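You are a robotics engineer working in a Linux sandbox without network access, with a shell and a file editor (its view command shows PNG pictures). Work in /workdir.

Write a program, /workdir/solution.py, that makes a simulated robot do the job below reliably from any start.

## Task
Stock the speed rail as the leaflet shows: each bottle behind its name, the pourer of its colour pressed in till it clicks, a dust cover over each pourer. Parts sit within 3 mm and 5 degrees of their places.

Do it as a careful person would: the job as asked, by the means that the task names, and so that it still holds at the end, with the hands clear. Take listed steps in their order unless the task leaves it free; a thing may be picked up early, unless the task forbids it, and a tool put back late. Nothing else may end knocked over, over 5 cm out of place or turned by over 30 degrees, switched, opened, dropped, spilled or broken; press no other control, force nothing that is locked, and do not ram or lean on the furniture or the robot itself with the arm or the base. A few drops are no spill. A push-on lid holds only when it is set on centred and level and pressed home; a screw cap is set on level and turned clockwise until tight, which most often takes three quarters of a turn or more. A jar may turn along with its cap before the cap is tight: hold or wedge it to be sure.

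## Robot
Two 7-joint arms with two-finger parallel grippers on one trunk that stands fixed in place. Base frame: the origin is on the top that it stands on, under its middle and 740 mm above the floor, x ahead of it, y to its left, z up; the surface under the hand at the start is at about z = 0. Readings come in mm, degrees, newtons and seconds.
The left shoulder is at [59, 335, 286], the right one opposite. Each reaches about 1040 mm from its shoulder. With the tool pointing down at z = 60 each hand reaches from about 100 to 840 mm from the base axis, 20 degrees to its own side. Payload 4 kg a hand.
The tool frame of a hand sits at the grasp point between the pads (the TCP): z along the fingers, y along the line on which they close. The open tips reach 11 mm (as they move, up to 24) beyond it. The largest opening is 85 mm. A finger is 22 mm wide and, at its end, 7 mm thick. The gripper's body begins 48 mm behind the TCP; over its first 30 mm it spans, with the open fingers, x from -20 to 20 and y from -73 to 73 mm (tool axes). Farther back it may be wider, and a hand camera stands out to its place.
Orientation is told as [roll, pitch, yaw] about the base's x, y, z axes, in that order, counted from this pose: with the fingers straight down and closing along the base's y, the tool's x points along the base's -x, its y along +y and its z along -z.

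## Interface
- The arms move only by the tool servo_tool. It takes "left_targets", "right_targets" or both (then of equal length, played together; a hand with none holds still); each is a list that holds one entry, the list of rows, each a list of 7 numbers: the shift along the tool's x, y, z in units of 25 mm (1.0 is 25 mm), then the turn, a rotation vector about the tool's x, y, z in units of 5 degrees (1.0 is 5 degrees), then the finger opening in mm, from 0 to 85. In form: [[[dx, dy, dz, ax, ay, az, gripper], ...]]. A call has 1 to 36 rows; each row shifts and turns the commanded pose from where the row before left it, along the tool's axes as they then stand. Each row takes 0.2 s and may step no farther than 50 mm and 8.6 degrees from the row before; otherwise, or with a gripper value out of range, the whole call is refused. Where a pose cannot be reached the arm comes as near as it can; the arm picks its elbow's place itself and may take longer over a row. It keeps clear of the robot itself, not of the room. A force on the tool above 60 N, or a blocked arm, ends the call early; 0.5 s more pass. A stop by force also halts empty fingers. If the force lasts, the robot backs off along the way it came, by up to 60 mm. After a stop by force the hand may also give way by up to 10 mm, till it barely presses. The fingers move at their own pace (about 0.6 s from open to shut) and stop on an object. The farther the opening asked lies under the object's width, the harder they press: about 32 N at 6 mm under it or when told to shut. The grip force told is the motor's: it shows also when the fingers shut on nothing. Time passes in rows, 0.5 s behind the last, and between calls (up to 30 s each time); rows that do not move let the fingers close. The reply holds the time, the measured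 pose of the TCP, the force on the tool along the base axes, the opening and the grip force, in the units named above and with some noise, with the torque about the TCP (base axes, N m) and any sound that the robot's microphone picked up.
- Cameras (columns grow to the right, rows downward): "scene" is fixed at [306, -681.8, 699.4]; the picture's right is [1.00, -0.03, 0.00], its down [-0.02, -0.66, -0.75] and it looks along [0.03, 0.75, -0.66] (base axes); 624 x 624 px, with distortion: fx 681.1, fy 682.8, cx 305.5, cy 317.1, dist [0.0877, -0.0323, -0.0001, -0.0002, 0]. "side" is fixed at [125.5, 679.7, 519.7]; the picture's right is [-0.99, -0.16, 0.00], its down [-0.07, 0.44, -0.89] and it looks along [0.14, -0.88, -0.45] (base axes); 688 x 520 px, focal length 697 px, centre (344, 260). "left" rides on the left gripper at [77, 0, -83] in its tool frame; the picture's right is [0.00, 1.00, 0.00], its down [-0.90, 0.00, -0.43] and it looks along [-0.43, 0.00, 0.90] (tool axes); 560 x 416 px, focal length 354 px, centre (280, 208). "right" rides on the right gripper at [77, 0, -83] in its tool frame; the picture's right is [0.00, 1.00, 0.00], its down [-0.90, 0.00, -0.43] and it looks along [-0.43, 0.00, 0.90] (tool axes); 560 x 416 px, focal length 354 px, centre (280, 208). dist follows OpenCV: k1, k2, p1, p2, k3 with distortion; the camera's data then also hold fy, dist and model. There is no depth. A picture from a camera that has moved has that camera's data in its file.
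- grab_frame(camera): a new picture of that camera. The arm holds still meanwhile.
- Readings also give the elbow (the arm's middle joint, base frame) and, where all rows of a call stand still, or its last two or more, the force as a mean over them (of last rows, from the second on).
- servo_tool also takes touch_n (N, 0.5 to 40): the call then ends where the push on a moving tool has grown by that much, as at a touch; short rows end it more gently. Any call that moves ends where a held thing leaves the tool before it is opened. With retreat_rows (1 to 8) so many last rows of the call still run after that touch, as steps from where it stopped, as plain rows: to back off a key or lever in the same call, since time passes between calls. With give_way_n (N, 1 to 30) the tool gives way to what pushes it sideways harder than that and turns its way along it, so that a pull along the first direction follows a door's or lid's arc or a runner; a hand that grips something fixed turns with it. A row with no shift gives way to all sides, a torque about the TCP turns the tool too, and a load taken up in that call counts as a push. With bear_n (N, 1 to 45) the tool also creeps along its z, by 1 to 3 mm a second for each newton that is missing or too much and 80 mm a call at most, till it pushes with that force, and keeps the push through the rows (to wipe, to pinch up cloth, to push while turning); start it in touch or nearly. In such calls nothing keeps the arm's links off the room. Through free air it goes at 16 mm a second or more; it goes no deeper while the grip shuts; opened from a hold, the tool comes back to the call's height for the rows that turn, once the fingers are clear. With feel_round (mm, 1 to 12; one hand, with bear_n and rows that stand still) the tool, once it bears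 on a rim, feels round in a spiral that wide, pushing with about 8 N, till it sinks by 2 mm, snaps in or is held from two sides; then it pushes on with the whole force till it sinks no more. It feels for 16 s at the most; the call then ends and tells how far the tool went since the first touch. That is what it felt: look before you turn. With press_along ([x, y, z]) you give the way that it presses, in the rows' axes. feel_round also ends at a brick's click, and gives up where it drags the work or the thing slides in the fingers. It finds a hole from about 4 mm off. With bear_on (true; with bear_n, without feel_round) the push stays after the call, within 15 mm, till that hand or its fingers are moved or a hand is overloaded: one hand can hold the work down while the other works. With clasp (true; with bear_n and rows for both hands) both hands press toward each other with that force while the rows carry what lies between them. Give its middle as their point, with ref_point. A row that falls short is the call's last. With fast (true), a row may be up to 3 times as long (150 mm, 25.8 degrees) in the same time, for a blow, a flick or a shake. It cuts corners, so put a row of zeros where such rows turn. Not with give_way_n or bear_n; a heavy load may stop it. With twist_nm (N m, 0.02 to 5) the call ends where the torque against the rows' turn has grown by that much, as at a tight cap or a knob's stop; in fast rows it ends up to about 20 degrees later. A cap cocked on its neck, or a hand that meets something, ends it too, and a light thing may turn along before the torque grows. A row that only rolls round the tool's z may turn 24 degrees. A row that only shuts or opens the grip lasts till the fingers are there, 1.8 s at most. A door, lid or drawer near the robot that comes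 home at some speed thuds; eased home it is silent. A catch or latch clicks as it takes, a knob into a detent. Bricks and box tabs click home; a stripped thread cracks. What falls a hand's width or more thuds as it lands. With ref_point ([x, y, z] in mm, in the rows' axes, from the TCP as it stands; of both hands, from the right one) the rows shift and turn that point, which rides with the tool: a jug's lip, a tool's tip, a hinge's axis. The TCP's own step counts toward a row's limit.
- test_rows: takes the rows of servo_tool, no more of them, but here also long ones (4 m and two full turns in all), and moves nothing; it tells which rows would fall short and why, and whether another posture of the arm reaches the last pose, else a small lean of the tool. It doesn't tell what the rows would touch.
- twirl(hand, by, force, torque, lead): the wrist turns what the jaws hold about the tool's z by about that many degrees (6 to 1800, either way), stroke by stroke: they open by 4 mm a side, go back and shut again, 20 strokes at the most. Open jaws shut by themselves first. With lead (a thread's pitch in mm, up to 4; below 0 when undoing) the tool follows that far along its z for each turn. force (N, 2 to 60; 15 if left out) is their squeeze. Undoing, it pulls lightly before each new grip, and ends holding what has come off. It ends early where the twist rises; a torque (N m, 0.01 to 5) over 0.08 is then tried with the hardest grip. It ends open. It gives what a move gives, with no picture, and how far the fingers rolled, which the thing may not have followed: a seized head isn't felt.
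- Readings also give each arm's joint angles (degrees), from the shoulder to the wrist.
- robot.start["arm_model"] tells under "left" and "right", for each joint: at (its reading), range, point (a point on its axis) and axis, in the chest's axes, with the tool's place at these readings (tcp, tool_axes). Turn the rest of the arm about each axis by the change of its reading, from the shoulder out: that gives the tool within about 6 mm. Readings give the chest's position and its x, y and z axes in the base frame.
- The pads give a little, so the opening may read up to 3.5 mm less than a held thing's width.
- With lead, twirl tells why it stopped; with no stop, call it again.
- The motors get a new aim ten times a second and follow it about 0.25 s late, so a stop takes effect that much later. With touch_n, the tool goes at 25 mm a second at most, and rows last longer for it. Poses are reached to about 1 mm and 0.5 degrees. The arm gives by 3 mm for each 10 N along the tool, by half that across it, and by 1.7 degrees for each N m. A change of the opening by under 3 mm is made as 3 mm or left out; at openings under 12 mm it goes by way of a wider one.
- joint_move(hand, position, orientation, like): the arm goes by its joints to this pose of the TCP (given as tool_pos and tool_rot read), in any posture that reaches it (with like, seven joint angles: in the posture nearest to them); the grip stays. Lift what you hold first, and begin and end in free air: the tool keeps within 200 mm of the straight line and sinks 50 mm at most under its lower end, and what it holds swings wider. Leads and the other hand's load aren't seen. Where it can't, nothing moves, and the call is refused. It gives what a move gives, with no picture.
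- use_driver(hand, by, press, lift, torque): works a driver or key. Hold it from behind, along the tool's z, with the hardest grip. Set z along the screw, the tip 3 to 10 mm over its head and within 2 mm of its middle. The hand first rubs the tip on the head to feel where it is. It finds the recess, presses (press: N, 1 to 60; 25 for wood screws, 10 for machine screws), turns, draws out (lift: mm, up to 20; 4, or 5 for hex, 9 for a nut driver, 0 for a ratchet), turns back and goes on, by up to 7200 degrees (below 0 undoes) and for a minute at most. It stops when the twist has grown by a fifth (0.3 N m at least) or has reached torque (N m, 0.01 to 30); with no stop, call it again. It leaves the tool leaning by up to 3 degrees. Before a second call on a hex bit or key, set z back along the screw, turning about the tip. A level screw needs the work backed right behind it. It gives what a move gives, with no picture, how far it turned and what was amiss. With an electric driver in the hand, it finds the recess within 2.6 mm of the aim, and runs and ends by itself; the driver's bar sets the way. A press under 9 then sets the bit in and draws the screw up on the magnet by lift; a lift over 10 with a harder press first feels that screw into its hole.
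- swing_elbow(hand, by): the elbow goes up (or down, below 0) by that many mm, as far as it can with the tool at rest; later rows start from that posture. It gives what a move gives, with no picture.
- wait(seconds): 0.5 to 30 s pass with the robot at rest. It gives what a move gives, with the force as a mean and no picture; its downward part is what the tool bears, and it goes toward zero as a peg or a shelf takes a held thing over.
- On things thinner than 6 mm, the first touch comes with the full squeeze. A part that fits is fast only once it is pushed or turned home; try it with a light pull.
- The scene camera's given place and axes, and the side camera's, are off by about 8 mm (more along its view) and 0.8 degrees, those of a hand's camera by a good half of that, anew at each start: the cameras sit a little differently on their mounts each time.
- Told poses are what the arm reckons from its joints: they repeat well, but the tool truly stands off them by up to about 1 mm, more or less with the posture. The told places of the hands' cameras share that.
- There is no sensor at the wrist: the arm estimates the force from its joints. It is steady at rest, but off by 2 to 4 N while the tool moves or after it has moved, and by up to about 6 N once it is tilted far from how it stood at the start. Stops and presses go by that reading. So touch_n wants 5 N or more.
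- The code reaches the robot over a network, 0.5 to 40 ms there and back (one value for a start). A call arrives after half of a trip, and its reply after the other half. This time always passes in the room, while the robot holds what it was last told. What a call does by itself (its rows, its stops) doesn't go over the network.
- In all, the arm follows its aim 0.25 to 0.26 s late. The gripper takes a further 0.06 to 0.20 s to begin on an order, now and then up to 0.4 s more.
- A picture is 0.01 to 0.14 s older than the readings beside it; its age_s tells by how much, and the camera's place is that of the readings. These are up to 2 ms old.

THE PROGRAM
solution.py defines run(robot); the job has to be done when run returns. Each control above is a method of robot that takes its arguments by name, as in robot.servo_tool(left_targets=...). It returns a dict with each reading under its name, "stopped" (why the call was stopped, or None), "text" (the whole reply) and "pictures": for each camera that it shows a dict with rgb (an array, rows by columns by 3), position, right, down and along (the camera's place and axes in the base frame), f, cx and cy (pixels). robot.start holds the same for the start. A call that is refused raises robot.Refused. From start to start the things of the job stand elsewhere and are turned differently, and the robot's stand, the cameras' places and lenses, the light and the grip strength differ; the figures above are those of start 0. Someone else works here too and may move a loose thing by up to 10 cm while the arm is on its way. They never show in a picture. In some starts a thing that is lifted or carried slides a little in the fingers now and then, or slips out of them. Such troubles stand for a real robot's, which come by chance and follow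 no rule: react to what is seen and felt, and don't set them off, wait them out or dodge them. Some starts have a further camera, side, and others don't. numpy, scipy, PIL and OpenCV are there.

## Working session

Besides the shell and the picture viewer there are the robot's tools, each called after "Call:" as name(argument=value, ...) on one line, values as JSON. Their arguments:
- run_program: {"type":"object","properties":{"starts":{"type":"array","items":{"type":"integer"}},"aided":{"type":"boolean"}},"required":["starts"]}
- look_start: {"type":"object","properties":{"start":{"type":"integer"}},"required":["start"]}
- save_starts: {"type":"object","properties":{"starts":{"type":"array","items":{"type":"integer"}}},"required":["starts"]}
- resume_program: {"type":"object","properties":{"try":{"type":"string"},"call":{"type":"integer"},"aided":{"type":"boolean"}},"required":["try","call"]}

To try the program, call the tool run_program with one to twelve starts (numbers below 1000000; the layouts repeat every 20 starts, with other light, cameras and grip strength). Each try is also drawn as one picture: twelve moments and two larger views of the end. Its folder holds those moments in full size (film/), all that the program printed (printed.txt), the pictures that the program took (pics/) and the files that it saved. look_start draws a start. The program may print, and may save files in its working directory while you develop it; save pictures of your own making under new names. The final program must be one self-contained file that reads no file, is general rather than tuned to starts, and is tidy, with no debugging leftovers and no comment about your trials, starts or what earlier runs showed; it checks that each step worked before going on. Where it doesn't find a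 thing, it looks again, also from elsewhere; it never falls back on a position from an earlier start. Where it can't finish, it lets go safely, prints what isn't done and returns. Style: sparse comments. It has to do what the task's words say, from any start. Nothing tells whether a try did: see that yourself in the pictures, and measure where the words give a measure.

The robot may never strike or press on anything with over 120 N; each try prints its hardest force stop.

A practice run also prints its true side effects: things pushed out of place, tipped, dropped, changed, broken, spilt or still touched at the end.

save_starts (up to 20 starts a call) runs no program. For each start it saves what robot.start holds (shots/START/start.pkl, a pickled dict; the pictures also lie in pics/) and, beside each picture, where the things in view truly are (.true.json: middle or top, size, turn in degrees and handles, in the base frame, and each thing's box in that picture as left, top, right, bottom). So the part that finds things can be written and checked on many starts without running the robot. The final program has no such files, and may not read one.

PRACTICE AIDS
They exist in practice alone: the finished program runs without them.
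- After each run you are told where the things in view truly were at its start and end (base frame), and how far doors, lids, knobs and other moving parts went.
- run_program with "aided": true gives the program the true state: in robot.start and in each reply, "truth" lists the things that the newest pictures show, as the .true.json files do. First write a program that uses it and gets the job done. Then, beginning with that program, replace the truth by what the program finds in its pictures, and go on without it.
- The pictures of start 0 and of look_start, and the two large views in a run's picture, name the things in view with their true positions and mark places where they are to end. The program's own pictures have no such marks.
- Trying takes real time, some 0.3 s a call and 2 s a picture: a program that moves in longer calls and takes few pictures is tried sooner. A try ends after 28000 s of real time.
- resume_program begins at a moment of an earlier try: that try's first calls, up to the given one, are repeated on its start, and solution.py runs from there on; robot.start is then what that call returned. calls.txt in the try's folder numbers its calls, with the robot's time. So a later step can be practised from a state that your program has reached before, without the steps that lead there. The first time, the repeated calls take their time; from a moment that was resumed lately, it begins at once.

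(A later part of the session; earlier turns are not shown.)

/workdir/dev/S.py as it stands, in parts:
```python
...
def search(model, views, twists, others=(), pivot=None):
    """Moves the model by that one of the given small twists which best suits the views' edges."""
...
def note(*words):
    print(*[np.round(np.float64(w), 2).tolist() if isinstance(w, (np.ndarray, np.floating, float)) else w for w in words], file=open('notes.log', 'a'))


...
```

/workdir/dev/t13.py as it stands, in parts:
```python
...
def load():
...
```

Call:
run_program(starts=[52,53,54,55,56,57])

```text
start 52: the program ran to its end; ended at 364 s after 231 calls; force stops 0; side effects: none; picture: runs/021_start52/film.png
truly, at the start (base frame, mm): green house bottle middle [481.0, -241.0, 75.0], turned -89.0 degrees; dust cover middle [474.0, 127.0, 32.0], turned 60.0 degrees; yellow house bottle middle [305.0, 286.0, 75.0], turned -114.0 degrees; dust cover middle [484.0, 54.0, 32.0], turned -60.0 degrees; orange house bottle middle [422.0, -312.0, 75.0], turned -87.0 degrees; dust cover middle [491.0, -16.0, 32.0], turned -86.0 degrees; purple house bottle middle [441.0, 240.0, 75.0], turned -54.0 degrees; dust cover middle [456.0, -144.0, 32.0], turned -84.0 degrees; green pourer middle [222.0, -55.0, 49.0], turned -31.0 degrees; yellow pourer middle [178.0, 69.0, 49.0], turned 34.0 degrees; orange pourer middle [244.0, -118.0, 49.0], turned 99.0 degrees; purple pourer middle [200.0, 7.0, 49.0], turned 164.0 degrees; purple straw middle [415.0, 375.0, 88.0], turned -90.0 degrees; purple straw middle [370.0, 375.0, 88.0], turned -90.0 degrees; purple straw middle [325.0, 375.0, 88.0], turned -90.0 degrees; leaflet middle [642.0, -24.0, 133.0], turned -91.0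 degrees
truly, at the end (base frame, mm): green house bottle middle [359.0, 109.0, 79.0], turned -88.0 degrees; dust cover middle [359.0, 109.0, 189.0], turned 60.0 degrees; yellow house bottle middle [360.0, 29.0, 79.0], turned -126.0 degrees; dust cover middle [360.0, 30.0, 189.0], turned -60.0 degrees; orange house bottle middle [359.0, -49.0, 79.0], turned -87.0 degrees; dust cover middle [359.0, -48.0, 189.0], turned -86.0 degrees; purple house bottle middle [359.0, -129.0, 79.0], turned -54.0 degrees; dust cover middle [359.0, -129.0, 189.0], turned -69.0 degrees; green pourer middle [359.0, 109.0, 173.0], turned -89.0 degrees; yellow pourer middle [360.0, 29.0, 173.0], turned -89.0 degrees; orange pourer middle [359.0, -49.0, 173.0], turned -89.0 degrees; purple pourer middle [359.0, -129.0, 173.0], turned -90.0 degrees; purple straw middle [325.0, 375.0, 88.0], turned -90.0 degrees; purple straw middle [370.0, 375.0, 88.0], turned -90.0 degrees; ice cone middle [300.0, 480.0, 54.0], turned -90.0 degrees; purple straw middle [415.0, 375.0, 88.0], turned -90.0 degrees

start 53: the program ran to its end; ended at 386 s after 229 calls; force stops 0; side effects: none; picture: runs/021_start53/film.png
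truly, at the start (base frame, mm): green house bottle middle [390.0, -314.0, 75.0], turned -83.0 degrees; dust cover middle [453.0, 134.0, 32.0], turned -87.0 degrees; yellow house bottle middle [305.0, 235.0, 75.0], turned -6.0 degrees; dust cover middle [451.0, 13.0, 32.0], turned -50.0 degrees; orange house bottle middle [197.0, -260.0, 75.0], turned -76.0 degrees; dust cover middle [443.0, -47.0, 32.0], turned -85.0 degrees; purple house bottle middle [425.0, 280.0, 75.0], turned -90.0 degrees; dust cover middle [474.0, -129.0, 32.0], turned -169.0 degrees; green pourer middle [228.0, 22.0, 49.0], turned -42.0 degrees; yellow pourer middle [209.0, 152.0, 49.0], turned 23.0 degrees; orange pourer middle [237.0, -44.0, 49.0], turned 88.0 degrees; purple pourer middle [218.0, 87.0, 49.0], turned 153.0 degrees; purple straw middle [415.0, 375.0, 88.0], turned -90.0 degrees; purple straw middle [370.0, 375.0, 88.0], turned -90.0 degrees; purple straw middle [325.0, 375.0, 88.0], turned -90.0 degrees; straw block middle [370.0, 375.0, 24.0], turned 0.0 degrees
truly, at the end (base frame, mm): green house bottle middle [360.0, 109.0, 79.0], turned -83.0 degrees; dust cover middle [360.0, 109.0, 189.0], turned -72.0 degrees; yellow house bottle middle [359.0, 29.0, 79.0], turned -5.0 degrees; dust cover middle [360.0, 29.0, 189.0], turned -34.0 degrees; orange house bottle middle [359.0, -50.0, 79.0], turned -76.0 degrees; dust cover middle [360.0, -49.0, 189.0], turned -86.0 degrees; purple house bottle middle [360.0, -129.0, 79.0], turned -90.0 degrees; dust cover middle [360.0, -129.0, 189.0], turned -169.0 degrees; green pourer middle [360.0, 109.0, 173.0], turned -90.0 degrees; yellow pourer middle [359.0, 29.0, 173.0], turned -90.0 degrees; orange pourer middle [359.0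, -50.0, 173.0], turned -91.0 degrees; purple pourer middle [360.0, -129.0, 173.0], turned -92.0 degrees; purple straw middle [325.0, 375.0, 88.0], turned -90.0 degrees; purple straw middle [370.0, 375.0, 88.0], turned -90.0 degrees; purple straw middle [415.0, 375.0, 88.0], turned -90.0 degrees; straw block middle [370.0, 375.0, 24.0], turned 0.0 degrees

start 54: the program ran to its end; ended at 374 s after 233 calls; force stops 0; side effects: none; picture: runs/021_start54/film.png
truly, at the start (base frame, mm): green house bottle middle [429.0, -298.0, 75.0], turned 166.0 degrees; dust cover middle [474.0, 61.0, 32.0], turned -96.0 degrees; yellow house bottle middle [171.0, 88.0, 75.0], turned -78.0 degrees; dust cover middle [449.0, -31.0, 32.0], turned -90.0 degrees; orange house bottle middle [260.0, -321.0, 75.0], turned -71.0 degrees; dust cover middle [464.0, -106.0, 32.0], turned -75.0 degrees; purple house bottle middle [349.0, 198.0, 75.0], turned -83.0 degrees; dust cover middle [462.0, -213.0, 32.0], turned -102.0 degrees; green pourer middle [222.0, -143.0, 49.0], turned -65.0 degrees; yellow pourer middle [257.0, -16.0, 49.0], turned 0.0 degrees; orange pourer middle [204.0, -207.0, 49.0], turned 65.0 degrees; purple pourer middle [239.0, -79.0, 49.0], turned 130.0 degrees; leaflet middle [616.0, -53.0, 133.0], turned -89.0 degrees; purple straw middle [415.0, 325.0, 88.0], turned -90.0 degrees; purple straw middle [370.0, 325.0, 88.0], turned -90.0 degrees; straw block middle [370.0, 325.0, 24.0], turned 0.0 degrees
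truly, at the end (base frame, mm): green house bottle middle [359.0, 59.0, 79.0], turned 166.0 degrees; dust cover middle [360.0, 59.0, 189.0], turned -96.0 degrees; yellow house bottle middle [359.0, -21.0, 79.0], turned -79.0 degrees; dust cover middle [360.0, -21.0, 189.0], turned -90.0 degrees; orange house bottle middle [359.0, -99.0, 79.0], turned -68.0 degrees; dust cover middle [359.0, -99.0, 189.0], turned -74.0 degrees; purple house bottle middle [360.0, -179.0, 79.0], turned -84.0 degrees; dust cover middle [360.0, -179.0, 189.0], turned -86.0 degrees; green pourer middle [359.0, 59.0, 173.0], turned -90.0 degrees; yellow pourer middle [359.0, -21.0, 173.0], turned -91.0 degrees; orange pourer middle [359.0, -99.0, 173.0], turned -91.0 degrees; purple pourer middle [360.0, -179.0, 173.0], turned -90.0 degrees; purple straw middle [325.0, 325.0, 88.0], turned -90.0 degrees; purple straw middle [370.0, 325.0, 88.0], turned -90.0 degrees; ice cone middle [390.0, 430.0, 54.0], turned -20.0 degrees; purple straw middle [415.0, 325.0, 88.0], turned -90.0 degrees

start 55: the program ran to its end; ended at 358 s after 230 calls; force stops 0; side effects: none; picture: runs/021_start55/film.png
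truly, at the start (base frame, mm): green house bottle middle [479.0, -292.0, 75.0], turned -17.0 degrees; dust cover middle [485.0, 83.0, 32.0], turned -1.0 degrees; yellow house bottle middle [302.0, 237.0, 75.0], turned -121.0 degrees; dust cover middle [457.0, -22.0, 32.0], turned -91.0 degrees; orange house bottle middle [362.0, -345.0, 75.0], turned -61.0 degrees; dust cover middle [487.0, -95.0, 32.0], turned -57.0 degrees; purple house bottle middle [402.0, 209.0, 75.0], turned -32.0 degrees; dust cover middle [453.0, -188.0, 32.0], turned 163.0 degrees; green pourer middle [210.0, -100.0, 49.0], turned -55.0 degrees; yellow pourer middle [221.0, 32.0, 49.0], turned 10.0 degrees; orange pourer middle [205.0, -166.0, 49.0], turned 75.0 degrees; purple pourer middle [215.0, -34.0, 49.0], turned 140.0 degrees; leaflet middle [638.0, -69.0, 133.0], turned -87.0 degrees; purple straw middle [415.0, 325.0, 88.0], turned -90.0 degrees; purple straw middle [370.0, 325.0, 88.0], turned -90.0 degrees; purple straw middle [325.0, 325.0, 88.0], turned -90.0 degrees
truly, at the end (base frame, mm): green house bottle middle [360.0, 61.0, 79.0], turned -18.0 degrees; dust cover middle [360.0, 61.0, 189.0], turned 0.0 degrees; yellow house bottle middle [359.0, -21.0, 79.0], turned -139.0 degrees; dust cover middle [360.0, -21.0, 189.0], turned -91.0 degrees; orange house bottle middle [359.0, -99.0, 79.0], turned -60.0 degrees; dust cover middle [360.0, -100.0, 189.0], turned -73.0 degrees; purple house bottle middle [361.0, -181.0, 79.0], turned -33.0 degrees; dust cover middle [361.0, -182.0, 189.0], turned 162.0 degrees; green pourer middle [360.0, 61.0, 173.0], turned -90.0 degrees; yellow pourer middle [359.0, -21.0, 173.0], turned -90.0 degrees; orange pourer middle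 [359.0, -99.0, 173.0], turned -89.0 degrees; purple pourer middle [361.0, -181.0, 173.0], turned -90.0 degrees; purple straw middle [325.0, 325.0, 88.0], turned -90.0 degrees; ice cone middle [300.0, 430.0, 54.0], turned -90.0 degrees; purple straw middle [370.0, 325.0, 88.0], turned -90.0 degrees; ice cone middle [390.0, 430.0, 54.0], turned -20.0 degrees

start 56: the program ran to its end; ended at 374 s after 225 calls; force stops 0; side effects: none; picture: runs/021_start56/film.png
truly, at the start (base frame, mm): green house bottle middle [292.0, -259.0, 75.0], turned -116.0 degrees; dust cover middle [374.0, 111.0, 32.0], turned -115.0 degrees; yellow house bottle middle [78.0, 232.0, 75.0], turned -83.0 degrees; dust cover middle [365.0, 11.0, 32.0], turned -85.0 degrees; orange house bottle middle [199.0, -279.0, 75.0], turned -45.0 degrees; dust cover middle [377.0, -50.0, 32.0], turned -82.0 degrees; purple house bottle middle [406.0, 249.0, 75.0], turned -99.0 degrees; dust cover middle [368.0, -141.0, 32.0], turned -94.0 degrees; green pourer middle [112.0, -57.0, 49.0], turned -62.0 degrees; yellow pourer middle [139.0, 72.0, 49.0], turned 3.0 degrees; orange pourer middle [98.0, -121.0, 49.0], turned 68.0 degrees; purple pourer middle [125.0, 8.0, 49.0], turned 133.0 degrees; purple straw middle [315.0, 375.0, 88.0], turned -90.0 degrees; purple straw middle [270.0, 375.0, 88.0], turned -90.0 degrees; purple straw middle [225.0, 375.0, 88.0], turned -90.0 degrees; leaflet middle [547.0, -63.0, 133.0], turned -91.0 degrees
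truly, at the end (base frame, mm): green house bottle middle [260.0, 111.0, 79.0], turned -116.0 degrees; dust cover middle [260.0, 112.0, 189.0], turned -115.0 degrees; yellow house bottle middle [259.0, 29.0, 79.0], turned 36.0 degrees; dust cover middle [260.0, 28.0, 189.0], turned -85.0 degrees; orange house bottle middle [260.0, -49.0, 79.0], turned -45.0 degrees; dust cover middle [259.0, -49.0, 189.0], turned -82.0 degrees; purple house bottle middle [259.0, -130.0, 79.0], turned -98.0 degrees; dust cover middle [260.0, -129.0, 189.0], turned -93.0 degrees; green pourer middle [260.0, 111.0, 173.0], turned -90.0 degrees; yellow pourer middle [259.0, 29.0, 173.0], turned -88.0 degrees; orange pourer middle [260.0, -49.0, 173.0], turned -94.0 degrees; purple pourer middle [259.0, -130.0, 173.0], turned -89.0 degrees; purple straw middle [270.0, 375.0, 88.0], turned -90.0 degrees; purple straw middle [225.0, 375.0, 88.0], turned -90.0 degrees; purple straw middle [315.0, 375.0, 88.0], turned -90.0 degrees; ice cone middle [290.0, 480.0, 54.0], turned -20.0 degrees

start 57: the program ran to its end; ended at 392 s after 247 calls; force stops 0; side effects: none; picture: runs/021_start57/film.png
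truly, at the start (base frame, mm): green house bottle middle [451.0, -450.0, 75.0], turned -108.0 degrees; dust cover middle [452.0, 16.0, 32.0], turned -121.0 degrees; yellow house bottle middle [237.0, 143.0, 75.0], turned -110.0 degrees; dust cover middle [502.0, -82.0, 32.0], turned -46.0 degrees; orange house bottle middle [286.0, -359.0, 75.0], turned 140.0 degrees; dust cover middle [454.0, -158.0, 32.0], turned -110.0 degrees; purple house bottle middle [473.0, 119.0, 75.0], turned -23.0 degrees; dust cover middle [455.0, -265.0, 32.0], turned -113.0 degrees; green pourer middle [211.0, -134.0, 49.0], turned -44.0 degrees; yellow pourer middle [198.0, -3.0, 49.0], turned 21.0 degrees; orange pourer middle [218.0, -200.0, 49.0], turned 86.0 degrees; purple pourer middle [205.0, -68.0, 49.0], turned 151.0 degrees; purple straw middle [415.0, 275.0, 88.0], turned -90.0 degrees; purple straw middle [370.0, 275.0, 88.0], turned -90.0 degrees; purple straw middle [325.0, 275.0, 88.0], turned -90.0 degrees; leaflet middle [649.0, -79.0, 133.0], turned -89.0 degrees
truly, at the end (base frame, mm): green house bottle middle [360.0, 11.0, 79.0], turned -108.0 degrees; dust cover middle [359.0, 11.0, 189.0], turned 149.0 degrees; yellow house bottle middle [360.0, -69.0, 79.0], turned -122.0 degrees; dust cover middle [360.0, -68.0, 189.0], turned -31.0 degrees; orange house bottle middle [359.0, -150.0, 79.0], turned 139.0 degrees; dust cover middle [359.0, -150.0, 189.0], turned -95.0 degrees; purple house bottle middle [360.0, -229.0, 79.0], turned -23.0 degrees; dust cover middle [360.0, -229.0, 189.0], turned -88.0 degrees; green pourer middle [360.0, 11.0, 173.0], turned -90.0 degrees; yellow pourer middle [360.0, -69.0, 173.0], turned -92.0 degrees; orange pourer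 middle [359.0, -150.0, 173.0], turned -89.0 degrees; purple pourer middle [360.0, -229.0, 173.0], turned -89.0 degrees; ice cone middle [300.0, 380.0, 54.0], turned -90.0 degrees; purple straw middle [325.0, 275.0, 88.0], turned -90.0 degrees; ice cone middle [390.0, 380.0, 54.0], turned -20.0 degrees; purple straw middle [370.0, 275.0, 88.0], turned -90.0 degrees
```

```bash
cd /workdir/runs; for d in 021_*; do echo $d $(cat $d/printed.txt) $(grep -h -E '^(spout|trouble|unreached|elbow)' $d/notes.log | tr '\n' ' '); done; cd ../dev; python ev.py '021_*'; grep -n -A14 '== pourer orange' ../runs/021_start56/notes.log
```

```text
021_start52 elbow 102.06 elbow 90.67 spout -1.76 elbow 119.82 spout -1.34 elbow 83.65 elbow 82.5 spout 0.24 spout -1.34
021_start53 elbow 100.59 elbow 91.62 elbow 93.79 spout 0.73 elbow 130.84 spout -0.27 elbow 98.16 spout -0.27 elbow 71.03 spout 1.73
021_start54 elbow 103.19 elbow 79.66 elbow 76.76 spout 0.04 spout 0.96 elbow 133.31 spout 2.04 spout 0.04
021_start55 elbow 103.89 elbow 89.15 spout 0.07 spout 0.05 elbow 124.2 spout 0.07 spout 0.07 elbow 70.14
021_start56 elbow 94.22 elbow 81.46 spout -0.85 spout -2.05 spout 3.15 spout -1.05
021_start57 elbow 100.02 elbow 70.75 trouble it slipped out of the fingers spout 0.01 elbow 83.54 spout 2.01 elbow 94.25 spout -0.99 spout -0.99
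021_start52 
021_start53 
021_start54 
021_start55 
021_start56 
021_start57 
94:== pourer orange
95-plan 8.68 left [0.0, 0.0, 90.0] [0.0, 0.0, 90.0]
96-locate [-0.12, 0.78, 0.0] 0.9
97-locate [-0.46, 0.82, 0.0] 0.86
98-plan 27.49 left [0.0, 0.0, 120.0] [0.0, 0.0, -38.85]
99-locate [-0.06, -0.15, 0.0] 0.91
100-plan 24.93 left [0.0, 0.0, 120.0] [0.0, 0.0, -37.85]
101-before [0.2, 0.24, 0.37] 0.81
102-in hand 27.6 [1.37, 0.11, 4.79] 0.2 0.74
103-base [0.21, -0.3, 0.0] 0.88
104-touch True [-0.06, -0.04, 1.18]
105-press snap
106-placed [-0.7, 0.8, 0.0] 0.66
107-locate [-1.3, 0.18, 0.0] 0.92
108-locate [0.08, -0.7, 0.0] 0.93
```

View /workdir/runs/021_start56/film.png

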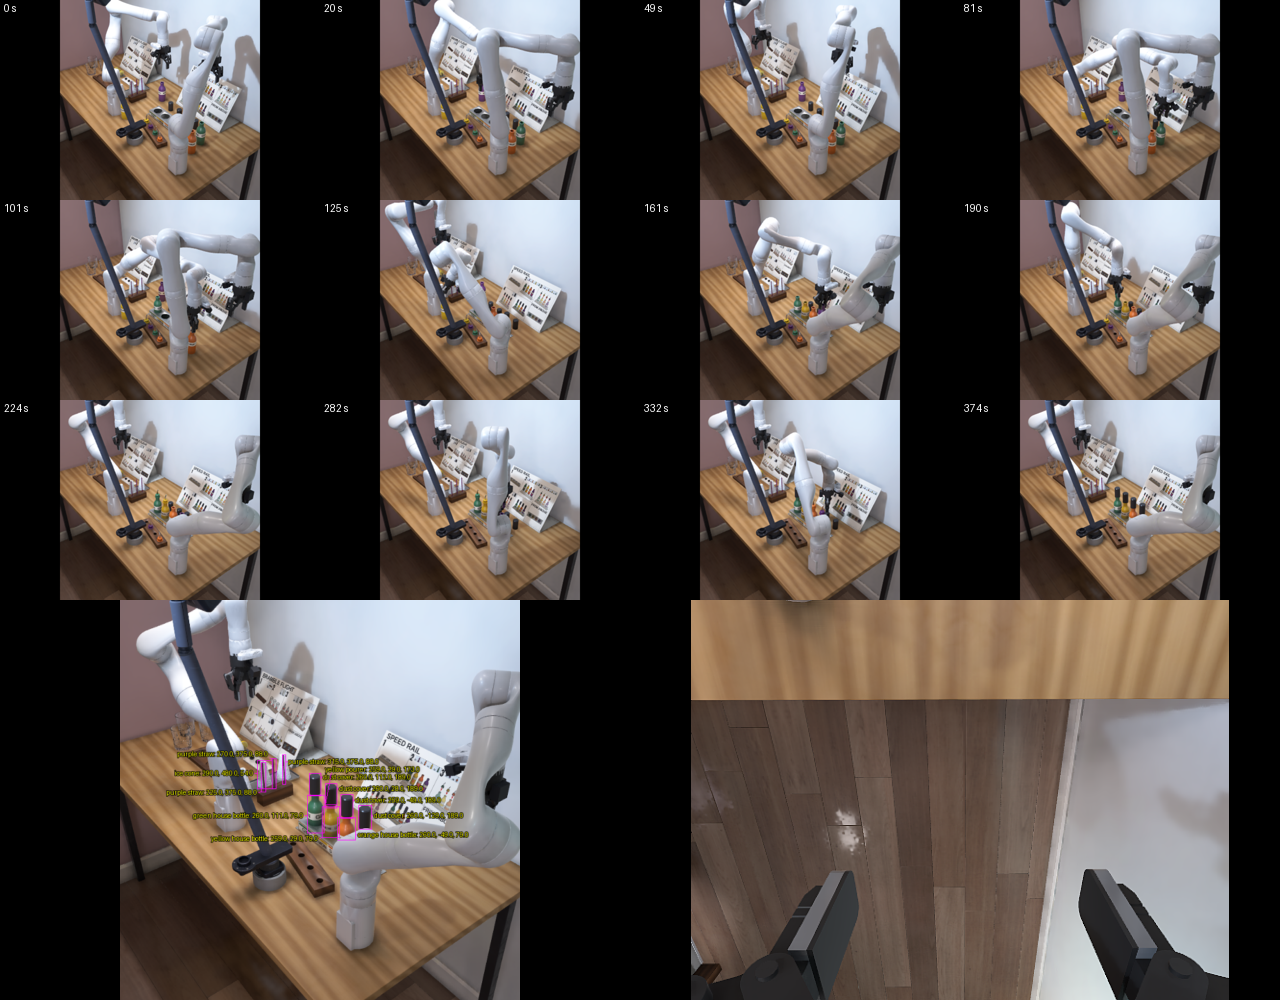

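```bash
cd /workdir/runs/021_start52; ls pics | head -20; python - <<'E'
from PIL import Image
import glob
fs=sorted(glob.glob('pics/*.png'))
print(len(fs))
ims=[Image.open(f).convert('RGB').resize((280,208)) for f in fs[:20]]
W=Image.new('RGB',(280*5,208*4))
for i,im in enumerate(ims): W.paste(im,((i%5)*280,(i//5)*208))
W.save('/tmp/a.png')
print(fs[:20])
E
```

```text
000_left.json
000_left.png
000_right.json
000_right.png
000_scene.json
000_scene.png
000_side.json
000_side.png
007_left.json
007_left.png
010_left.json
010_left.png
012_left.json
012_left.png
015_left.json
015_left.png
019_left.json
019_left.png
023_right.json
023_right.png
68
['pics/000_left.png', 'pics/000_right.png', 'pics/000_scene.png', 'pics/000_side.png', 'pics/007_left.png', 'pics/010_left.png', 'pics/012_left.png', 'pics/015_left.png', 'pics/019_left.png', 'pics/023_right.png', 'pics/026_right.png', 'pics/028_right.png', 'pics/031_right.png', 'pics/035_right.png', 'pics/039_right.png', 'pics/044_right.png', 'pics/048_right.png', 'pics/054_right.png', 'pics/057_right.png', 'pics/062_right.png']
```

View /tmp/a.png

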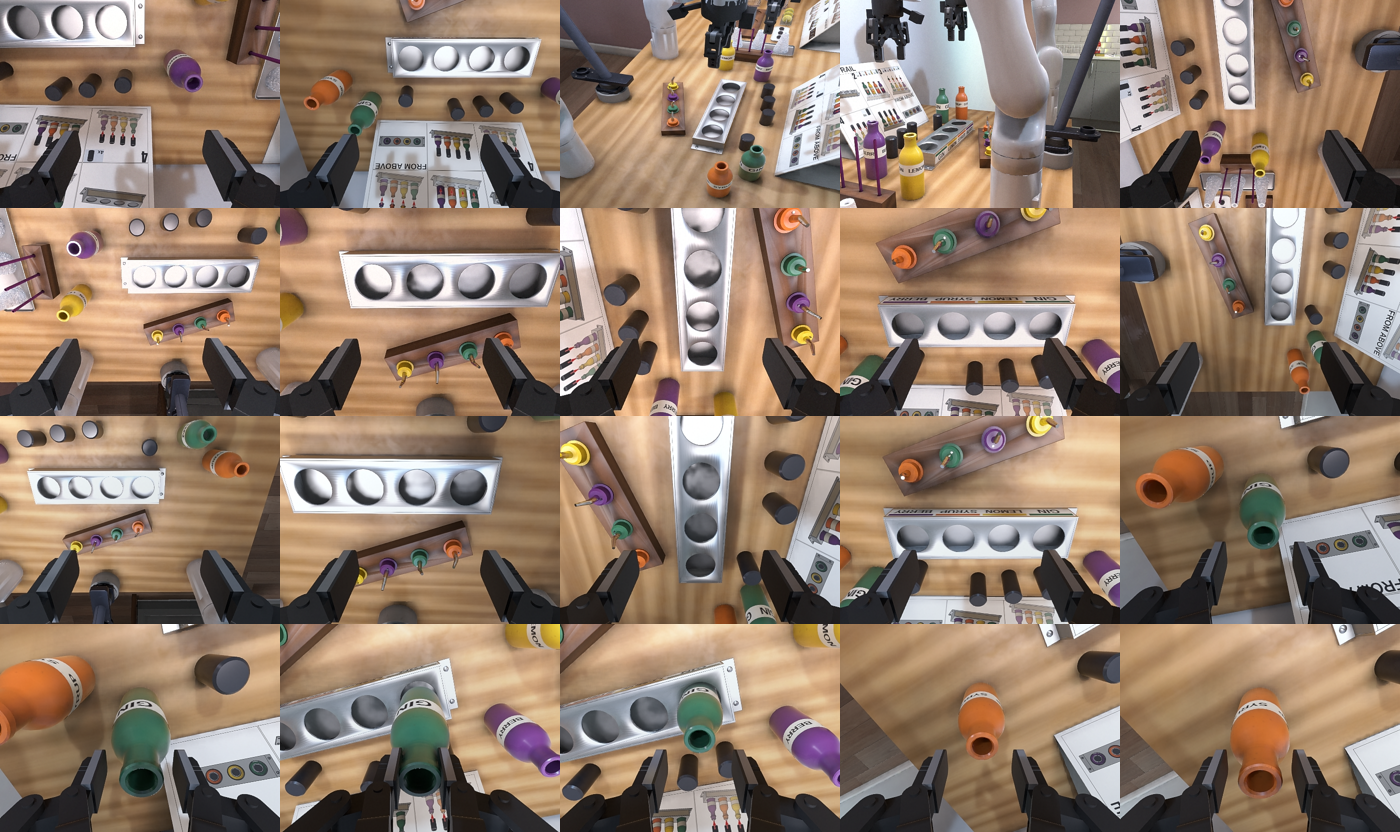

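```bash
cd /workdir; ls; ls dev | tr '\n' ' '; ls runs | tr '\n' ' '; find . -iname '*leaf*' | head; ls /tmp/*.png | head -30
```

```text
dev
pics
runs
shots
solution.py
start0
tmp
S.py col.py dv.py end.py ev.py hz.py m1.py m2.py m2_b.py m2_old.py mk.py mk.sh nl.sh notes.log o.png rec.py t1.py t10.py t11.py t12.py t13.py t14.py t15.py t16.py t17.py t18.py t19.py t2.py t20.py t21.py t22.py t23.py t24.py t25.py t26.py t27.py t28.py t3.py t30.py t31.py t32.py t33.py t34.py t35.py t36.py t37.py t38.py t39.py t4.py t40.py t41.py t42.py t43.py t5.py t6.py t7.py t8.py t9.py v1.py v2.py v2_b.py 002_start0 003_start0 004_start0 005_start21 005_start24 005_start36 005_start37 006_start0 007_start0 008_start0 009_start21 009_start22 009_start23 009_start24 009_start25 009_start26 010_start27 010_start28 010_start29 010_start30 010_start31 010_start32 010_start33 011_start36 012_start24 012_start28 012_start32 012_start34 012_start35 012_start38 012_start39 013_start21 013_start22 013_start23 014_start22 014_start40 014_start41 014_start43 014_start45 014_start46 014_start47 014_start49 014_start50 014_start51 015_start38 015_start42 015_start45 015_start49 016_start23 016_start27 016_start44 016_start48 017_start45 018_start23 018_start44 019_start27 019_start48 020_start30 020_start37 021_start52 021_start53 021_start54 021_start55 021_start56 021_start57 /tmp/a.png
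/tmp/b.png
```

```bash
cd /workdir; ls runs/002_start0 runs/002_start0/pics runs/003_start0/pics| head -60; ls tmp | head -30; python - <<'E'
import json,glob,numpy as np,cv2
# pick the pictures that show the leaflet most squarely and rectify it
best=[]
for f in glob.glob('runs/00[234]_start0/pics/*.json'):
    try: j=json.load(open(f))
    except: continue
    if 'along' in j and ('left' in f or 'right' in f): best.append((j['along'][0],f,j['position']))
for b in sorted(best)[-6:]: print(b)
E
```

```text
runs/002_start0:
a0.pkl
a1.pkl
a2.pkl
a3.pkl
a4.pkl
a5.pkl
a6.pkl
a7.pkl
a8.pkl
a9.pkl
calls.txt
film
film.png
pics
printed.txt
solution.py

runs/002_start0/pics:
000_left.json
000_left.png
000_right.json
000_right.png
000_scene.json
000_scene.png
000_side.json
000_side.png
003_left.json
003_left.png
005_left.json
005_left.png
008_left.json
008_left.png
010_left.json
010_left.png
012_left.json
012_left.png
014_left.json
014_left.png
017_left.json
017_left.png
019_left.json
019_left.png
021_left.json
021_left.png
023_left.json
023_left.png

runs/003_start0/pics:
000_left.json
000_left.png
000_right.json
000_right.png
000_scene.json
000_scene.png
000_side.json
000_side.png
003_left.json
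003_left.png
006_left.json
ba0.py
c0.npy
exp.py
lib0.py
m_scene_0.png
m_scene_12.png
m_scene_18.png
m_scene_6.png
mk.py
mont.py
o.png
o2.png
side.py
(0.8671, 'runs/002_start0/pics/008_left.json', [378.8, -170.3, 224.1])
(0.8682, 'runs/002_start0/pics/005_left.json', [288.6, -30.1, 282.4])
(0.8704, 'runs/002_start0/pics/012_left.json', [367.9, -40.1, 153.5])
(0.8707, 'runs/002_start0/pics/017_left.json', [408.7, -40.1, 263.9])
(0.8712, 'runs/002_start0/pics/003_left.json', [269.0, 58.6, 323.8])
(0.8739, 'runs/002_start0/pics/010_left.json', [378.8, -170.9, 153.1])
```

```bash
cd /workdir/runs/002_start0/pics; python - <<'E'
from PIL import Image
fs=['008','012','017','010']
W=Image.new('RGB',(840*2,624*2))
for i,f in enumerate(fs): W.paste(Image.open(f+'_left.png').convert('RGB').resize((840,624),Image.LANCZOS),((i%2)*840,(i//2)*624))
W.save('/tmp/a.png')
E
```

```text
(no output)
```

View /tmp/a.png

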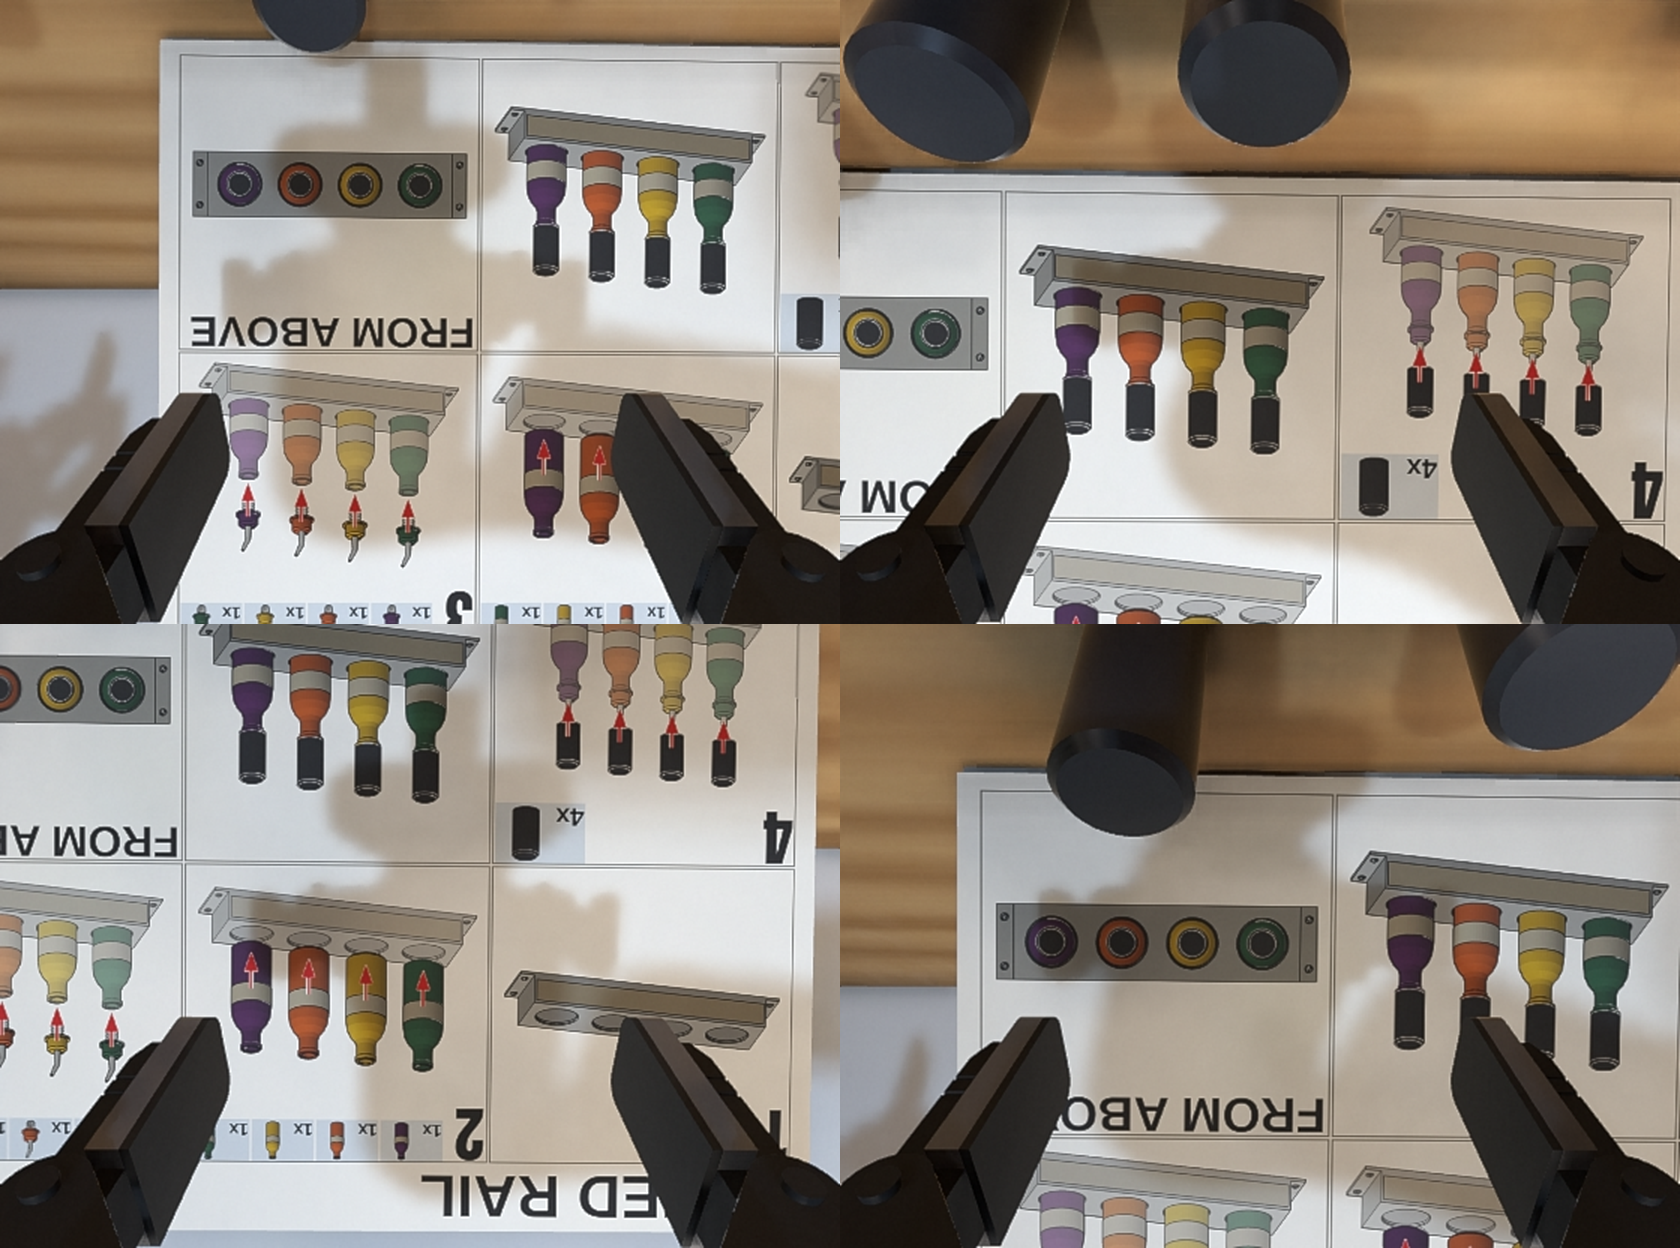

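```bash
cd /workdir/runs/021_start57; grep -n -B6 -A14 'trouble' notes.log | cut -c1-200; grep -n -B3 -A3 'left the tool' calls.log | cut -c1-260; cd ../../dev; awk 'length>120' v2.py m2.py | wc -l; awk 'length>130' v2.py m2.py | wc -l; python -m pyflakes S.py 2>&1 | head; python -c "import black" ; python -c "import autopep8"
```

```text
38-plan 5.11 right [-0.0, 0.0, -45.0] [0.0, 0.0, -45.0]
39-locate [0.31, -1.53, 0.0] 0.87
40-locate [0.71, -2.77, 0.0] 0.73
41-locate [0.14, -1.47, 0.0] 0.77
42-plan 5.02 right [-0.0, 0.0, -45.0] [0.0, 0.0, -45.0]
43-before [-0.21, 0.19, 1.47] 0.9
44:trouble it slipped out of the fingers
45-spot [360.9, -71.5, 79.0] 0 0 0.0 [356.2, -228.3, 79.0] 0 0 0.0 [238.8, 147.5, 75.0] 0 0 0.87
46-plan 5.07 right [-0.0, 0.0, -225.0] [0.0, 0.0, -225.0]
47-locate [-0.35, 0.12, 0.0] 0.85
48-locate [-0.12, 0.06, 0.0] 0.82
49-plan 5.08 right [-0.0, 0.0, -225.0] [0.0, 0.0, -225.0]
50-before [0.46, -0.58, 1.58] 0.9
51-in hand 26.9 [-0.44, 0.23, -0.01] 0.14 0.88
52-touch True [-0.41, 0.34, 1.7]
53-placed [-1.41, 1.21, 0.0] 0.83
54-locate [-0.1, -1.75, 0.0] 0.93
55-locate [-0.43, 0.68, 0.0] 0.85
56-== bottle purple
57-plan 9.85 right [-0.0, 0.0, -225.0] [0.0, 0.0, -225.0]
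58-locate [0.43, -2.02, 0.0] 0.86
63-63 t=118.0 servo r [238.6, 142.7, 147.0] [-0.3, 0.0, -45.1] F[0.6, -1.1, 0.4] w48.5/0.0 ez593 j7 39  
64-64 pic right
65-65 t=119.7 servo r [238.3, 142.4, 146.9] [-0.1, 0.2, -45.1] F[1.1, 1.1, 1.1] w26.9/32.6 ez594 j7 39  
66:66 t=121.0 servo r [246.3, 129.6, 236.2] [0.1, 0.2, -45.0] F[0.5, 0.3, 0.6] w0.0/23.5 ez626 j7 45 stopped in row 4 (right hand): the held thing left the tool; the commanded pose is now the 
67-67 t=122.0 servo r [246.6, 129.5, 235.9] [0.1, 0.2, -45.1] F[0.1, -0.9, 1.1] w20.7/0.1 ez625 j7 45  
68-68 t=123.1 servo r [245.7, 129.4, 280.6] [0.1, 0.2, -45.1] F[1.8, 0.2, -0.7] w20.7/0.1 ez635 j7 46  
69-69 t=125.5 servo r [246.2, 129.3, 289.5] [-0.3, 0.1, -14.9] F[1.0, 0.3, 1.7] w85.2/0.0 ez625 j7 74  
49
15
python3.13: No module named pyflakesTraceback (most recent call last):
  File "<string>", line 1, in <module>
    import black
ModuleNotFoundError: No module named 'black'
Traceback (most recent call last):
  File "<string>", line 1, in <module>
    import autopep8
ModuleNotFoundError: No module named 'autopep8'
```

```bash
cd /workdir/dev; cp v2.py v2_c.py; cp m2.py m2_c.py; awk 'length>120 && !/note\(/ {print FILENAME":"FNR": "$0}' v2.py m2.py; sed -n 320,332p v2.py; python - <<'E'
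import ast,collections
src=open('S.py').read(); t=ast.parse(src)
import re
words=collections.Counter(re.findall(r'[A-Za-z_][A-Za-z_0-9]*',re.sub(r'^\s*note\(.*$','',src,flags=re.M)))
for n in ast.walk(t):
    if isinstance(n,(ast.FunctionDef,ast.ClassDef)) and words[n.name]<2: print('unused',n.name)
    if isinstance(n,ast.Name) and isinstance(n.ctx,ast.Store) and words[n.id]<2: print('unused var',n.id)
    if isinstance(n,ast.Attribute) and isinstance(n.ctx,ast.Store) and words[n.attr]<2: print('unused attr',n.attr)
    if isinstance(n,ast.FunctionDef):
        body=' '.join(ast.unparse(b) for b in n.body if not ast.unparse(b).startswith('note('))
        for a in n.args.args:
            if not re.search(r'\b'+a.arg+r'\b',body): print('unused arg',n.name,a.arg)
        st=collections.Counter(x.id for x in ast.walk(n) if isinstance(x,ast.Name) and isinstance(x.ctx,ast.Store))
        ld=set(x.id for x in ast.walk(n) if isinstance(x,ast.Name) and isinstance(x.ctx,ast.Load))
        for k in st:
            if k not in ld and k!='_': print('unused local',n.name,k)
E
```

```text
v2.py:67:               [(14, y + 3, z - 38), (14, y + 20, z - 38), (12, y + 26, z - 44), (14, 42 + y / 2, -58), (19, 12 + y / 2, -55)]]
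v2.py:68:     return [np.array([(x * sx, y * sy, z) for x, y, z in piece for sx in (-1, 1)]) for piece in pieces for sy in (-1, 1)]
v2.py:93:         self.told = np.array(picture['position'], float), np.array([picture[k] for k in ('right', 'down', 'along')], float).T
v2.py:128:                 m = ramp(value, 1.0, 0.6) * ramp(sat * value, 0.33, 0.15) * (1 - self.mask('green') - self.mask('purple'))
v2.py:164:     cylinders (low, high, radius). While it stands, it is seen between the heights in shown, and in colour above tinted."""
v2.py:180: BOTTLE = Shape([(25, 0), (27.05, 2), (27.05, 90), (26.4, 98), (24.6, 106), (22.3, 111), (19, 116), (14.7, 122), (12.6, 127),
v2.py:185: POURER = Shape([(4.5, -22), (7, -18), (7.8, -0.01), (17.5, 0), (17.5, 3.2), (14, 3.21), (14, 17.7), (11, 20.9), (3.3, 20.91), (2.8, 42)],
v2.py:457:     return np.sum([(v.sees(uv), v.sees(uv) * sample(v.mask(colour), uv)) for v in views for uv in [v.project(points)]], 0)
v2.py:468:         outside = np.maximum(abs(cells @ axis[:2]) - RAIL_SIZE[0] / 2, abs(cells @ np.cross(UP, axis)[:2]) - RAIL_SIZE[1] / 2)
v2.py:482:         step = ndimage.correlate1d(wood / np.maximum(seen, 1), [0.25] * 4 + [-0.25] * 4) * (ndimage.minimum_filter1d(seen, 9) > 0)
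v2.py:541:         if all(np.linalg.norm(part.middle - p.middle) > 1.5 * part.shape.radius for p in kept + [o for o in others if o.shape is part.shape]):
v2.py:555:     return refine(part, [view], np.diag([30, 30, 3, 0.04 * part.fallen, 0.04 * part.fallen, 0.3]), others, reaches=(3, 2, 2))
v2.py:560:     feet = np.stack(np.broadcast_arrays(np.arange(*area[:2], 4.0)[:, None], np.arange(*area[2:], 4.0), model.foot[2]), -1)
v2.py:576:         return colour_score(shape, colour, feet, axes, blind, True) - 0.03 * np.maximum(-lowest, 0) - 0.001 * abs(lowest)
v2.py:578:     cells = np.stack(np.meshgrid(np.arange(*area[:2], 6.0), np.arange(*area[2:], 6.0), shape.radius + np.array([0, 12, 28, 44])), -1).reshape(-1, 3)
v2.py:639:         tip, vent = Part(TIP, 'steel', spout.at(SPOUT.high), spout.axis), Part(VENT, 'steel', pourer.at(23.7) - 7.5 * way)
v2.py:650:     freedom = np.array([np.r_[5 * x, 0, 0, 0], np.r_[2 * y, 0, 0, 0], np.r_[10 * z, 0, 0, 0], np.r_[0, 0, 0, 0.04 / step ** 1.5 * y]]).T
m2.py:4:     print(*[np.round(np.float64(w), 2).tolist() if isinstance(w, (np.ndarray, np.floating, float)) else w for w in words], file=open('notes.log', 'a'))
m2.py:22:     finger += [(0, y + 11, z - 22, 9), (0, y + 13, z - 42, 14), (0, y / 2 + 30, -42, 18), (0, 50, -65, 22), (0, 18, -68, 22)]
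m2.py:65:         return Part(self.load.shape, self.load.colour, self.position + self.axes @ self.load.foot, self.axes @ self.load.axis)
m2.py:182: STANCES = {BOTTLE: [(0, 1)], COVER: [(0, 1), (COVER.high, -1)], POURER: [(BLOCK_SIZE[2], 1), (BLOCK_SIZE[2] - POURER.low, 1), (-POURER.low, 1)]}
m2.py:217:     """What is known of the counter, and how the hands get about over it. Parts are kept by (shape, colour or number)."""
m2.py:230:         gaps = [p[..., 2] if counter else np.full(p.shape[:-1], np.inf), cylinder_distance(p, np.zeros(3), UP, 0, 135, 75),
m2.py:232:         gaps += [cylinder_distance(p, arm.shoulder, UP, *piece) for arm in self.arms for piece in ((-290, -100, 48), (-100, 60, 58))]
m2.py:241:         gaps += [cylinder_distance(p, part.foot, part.axis, *piece) for part in self.others(skip) for piece in part.shape.hull]
m2.py:264:             corners.append(count - 1 - np.argmax(((heights[i + 1:] - heights[i]) / np.arange(1, count - i)).round(6)[::-1]))
m2.py:276:         via = np.array([380.0, 130.0 * arm.sign, 340.0]), np.array([0, 0, np.clip(arm.sign * end[1][2], 45, 200) * arm.sign])
m2.py:324:         for model, count in [(Part(shape, colour, UP * z), 1) for shape, z in ((BOTTLE, 0), (POURER, BLOCK_SIZE[2])) for colour in HUES] + [(Part(COVER, 'black', UP * 0), 4)]:
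m2.py:344:         covers = sorted((self.parts.pop(key) for key in list(self.parts) if key[0] is COVER), key=lambda p: -p.quality)[:4]
m2.py:345:         self.parts.update({(COVER, i): cover for i, cover in enumerate(sorted(covers, key=lambda p: p.foot @ self.rail.axis))})
m2.py:391:                     options.append((100 * pull + height / 20 + 5 * arm.resting - len(usable) / 2, len(options), arm, position, usable))
m2.py:395:         stops = usable[[0, len(usable) // 2, -1]] if len(usable) < 18 else usable[len(usable) // 2 + np.array([-7, 0, 7])]
m2.py:396:         return [self.look_from(arm, position, angles, 280) for angles in stops[::1 if abs(arm.angles[2]) < abs(stops[1, 2]) else -1]]
m2.py:404:         found = ranked([adjust(Part(shape, colour, seat_of(shape, self.rail, i)), views, others) for i in range(4)], views, others)
m2.py:482:             points, radii, finger = placed(spheres, positions[usable], angles[usable]), spheres[:, 3], spheres[:, 2] > -12
m2.py:484:             cost[usable] += np.where(gaps.min(-1) < 0, np.inf, np.maximum(np.where(finger, 3 * (4 - gaps), 30 - gaps), 0).max(-1))
m2.py:499:         """The ways to move the part, best first: a base cost, the hand's lean from its axis, the seats, whether it lies."""
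m2.py:506:         return upright + [(45 + 40 * self.rolled[key], lean, spots, True) for lean in (-90, 90, -70, 70, -110, 110, -130, 130)]
m2.py:522:             openings, first = openings[first.argmin(0)], first.min(0) + 3 * arm.resting + abs(takes[:, 1]) / 6 * part.fallen
m2.py:533:             last += abs(puts[:, 1]) / 6 * part.fallen + lying * 10 * (1 - dot(orientation(puts) @ load.axis, heading(bearing(arm.shoulder - feet))))
m2.py:535:             cost = base + first[:, None] + last + abs(change) / 50 + (0 if turn is None else 60 * (abs(wrap(change - turn)) > 1))
m2.py:538:                 options.append((cost[i, j], len(options), plan, load, (grasps[i], takes[i]), (ends[j] + UP * HOVER[part.shape], puts[j])))
m2.py:564:             if arm is watching and np.linalg.norm((arm.position - grasp)[:2]) < 8 and abs(arm.angles - plan.take).max() < 6:
m2.py:575:             elif part.shape is COVER and key in self.strayed and not right_way_round(self.parts[key], view, self.others(key)):
m2.py:621:         self.travel(arm, *setting_pose(arm.load, seat + hover, plan.yaw, plan.lying), skip=key, floor=arm.position[2] + LIFT)
m2.py:647:         """Lets go of the part and looks at it from above; returns the view, and whether the part is where it was put."""
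m2.py:703:                     self.travel(arm, self.origin[0] + UP * 45, self.origin[1], skip=self.moving, floor=arm.position[2] + 30)
def match_edges(view, model, others, reach):
    """For each model edge, how far off the picture's edge lies, and how much that counts."""
    points, uv, across, slope = model_edges(view, model, others)
    steps, strength = edge_profile(view, uv, across, reach)
    inner = strength[:, 1:-1]
    peaks = (inner >= strength[:, :-2]) & (inner > strength[:, 2:])
    rating = peaks * np.sqrt(inner) * np.exp(-0.5 * (steps[1:-1] / (0.7 * reach)) ** 2)
    rows, k = np.arange(len(uv)), rating.argmax(1) + 1
    a, b, c = strength[rows, k - 1], strength[rows, k], strength[rows, k + 1]
    offset = steps[k] + 0.25 * np.clip((a - c) / np.minimum(a - 2 * b + c, -1e-6), -1, 1)
    weight = np.clip((b - 0.8) / 3.0, 0, 1) * (rating.max(1) > 0)
    return points, slope, offset, weight

unused note
unused arg press self
```

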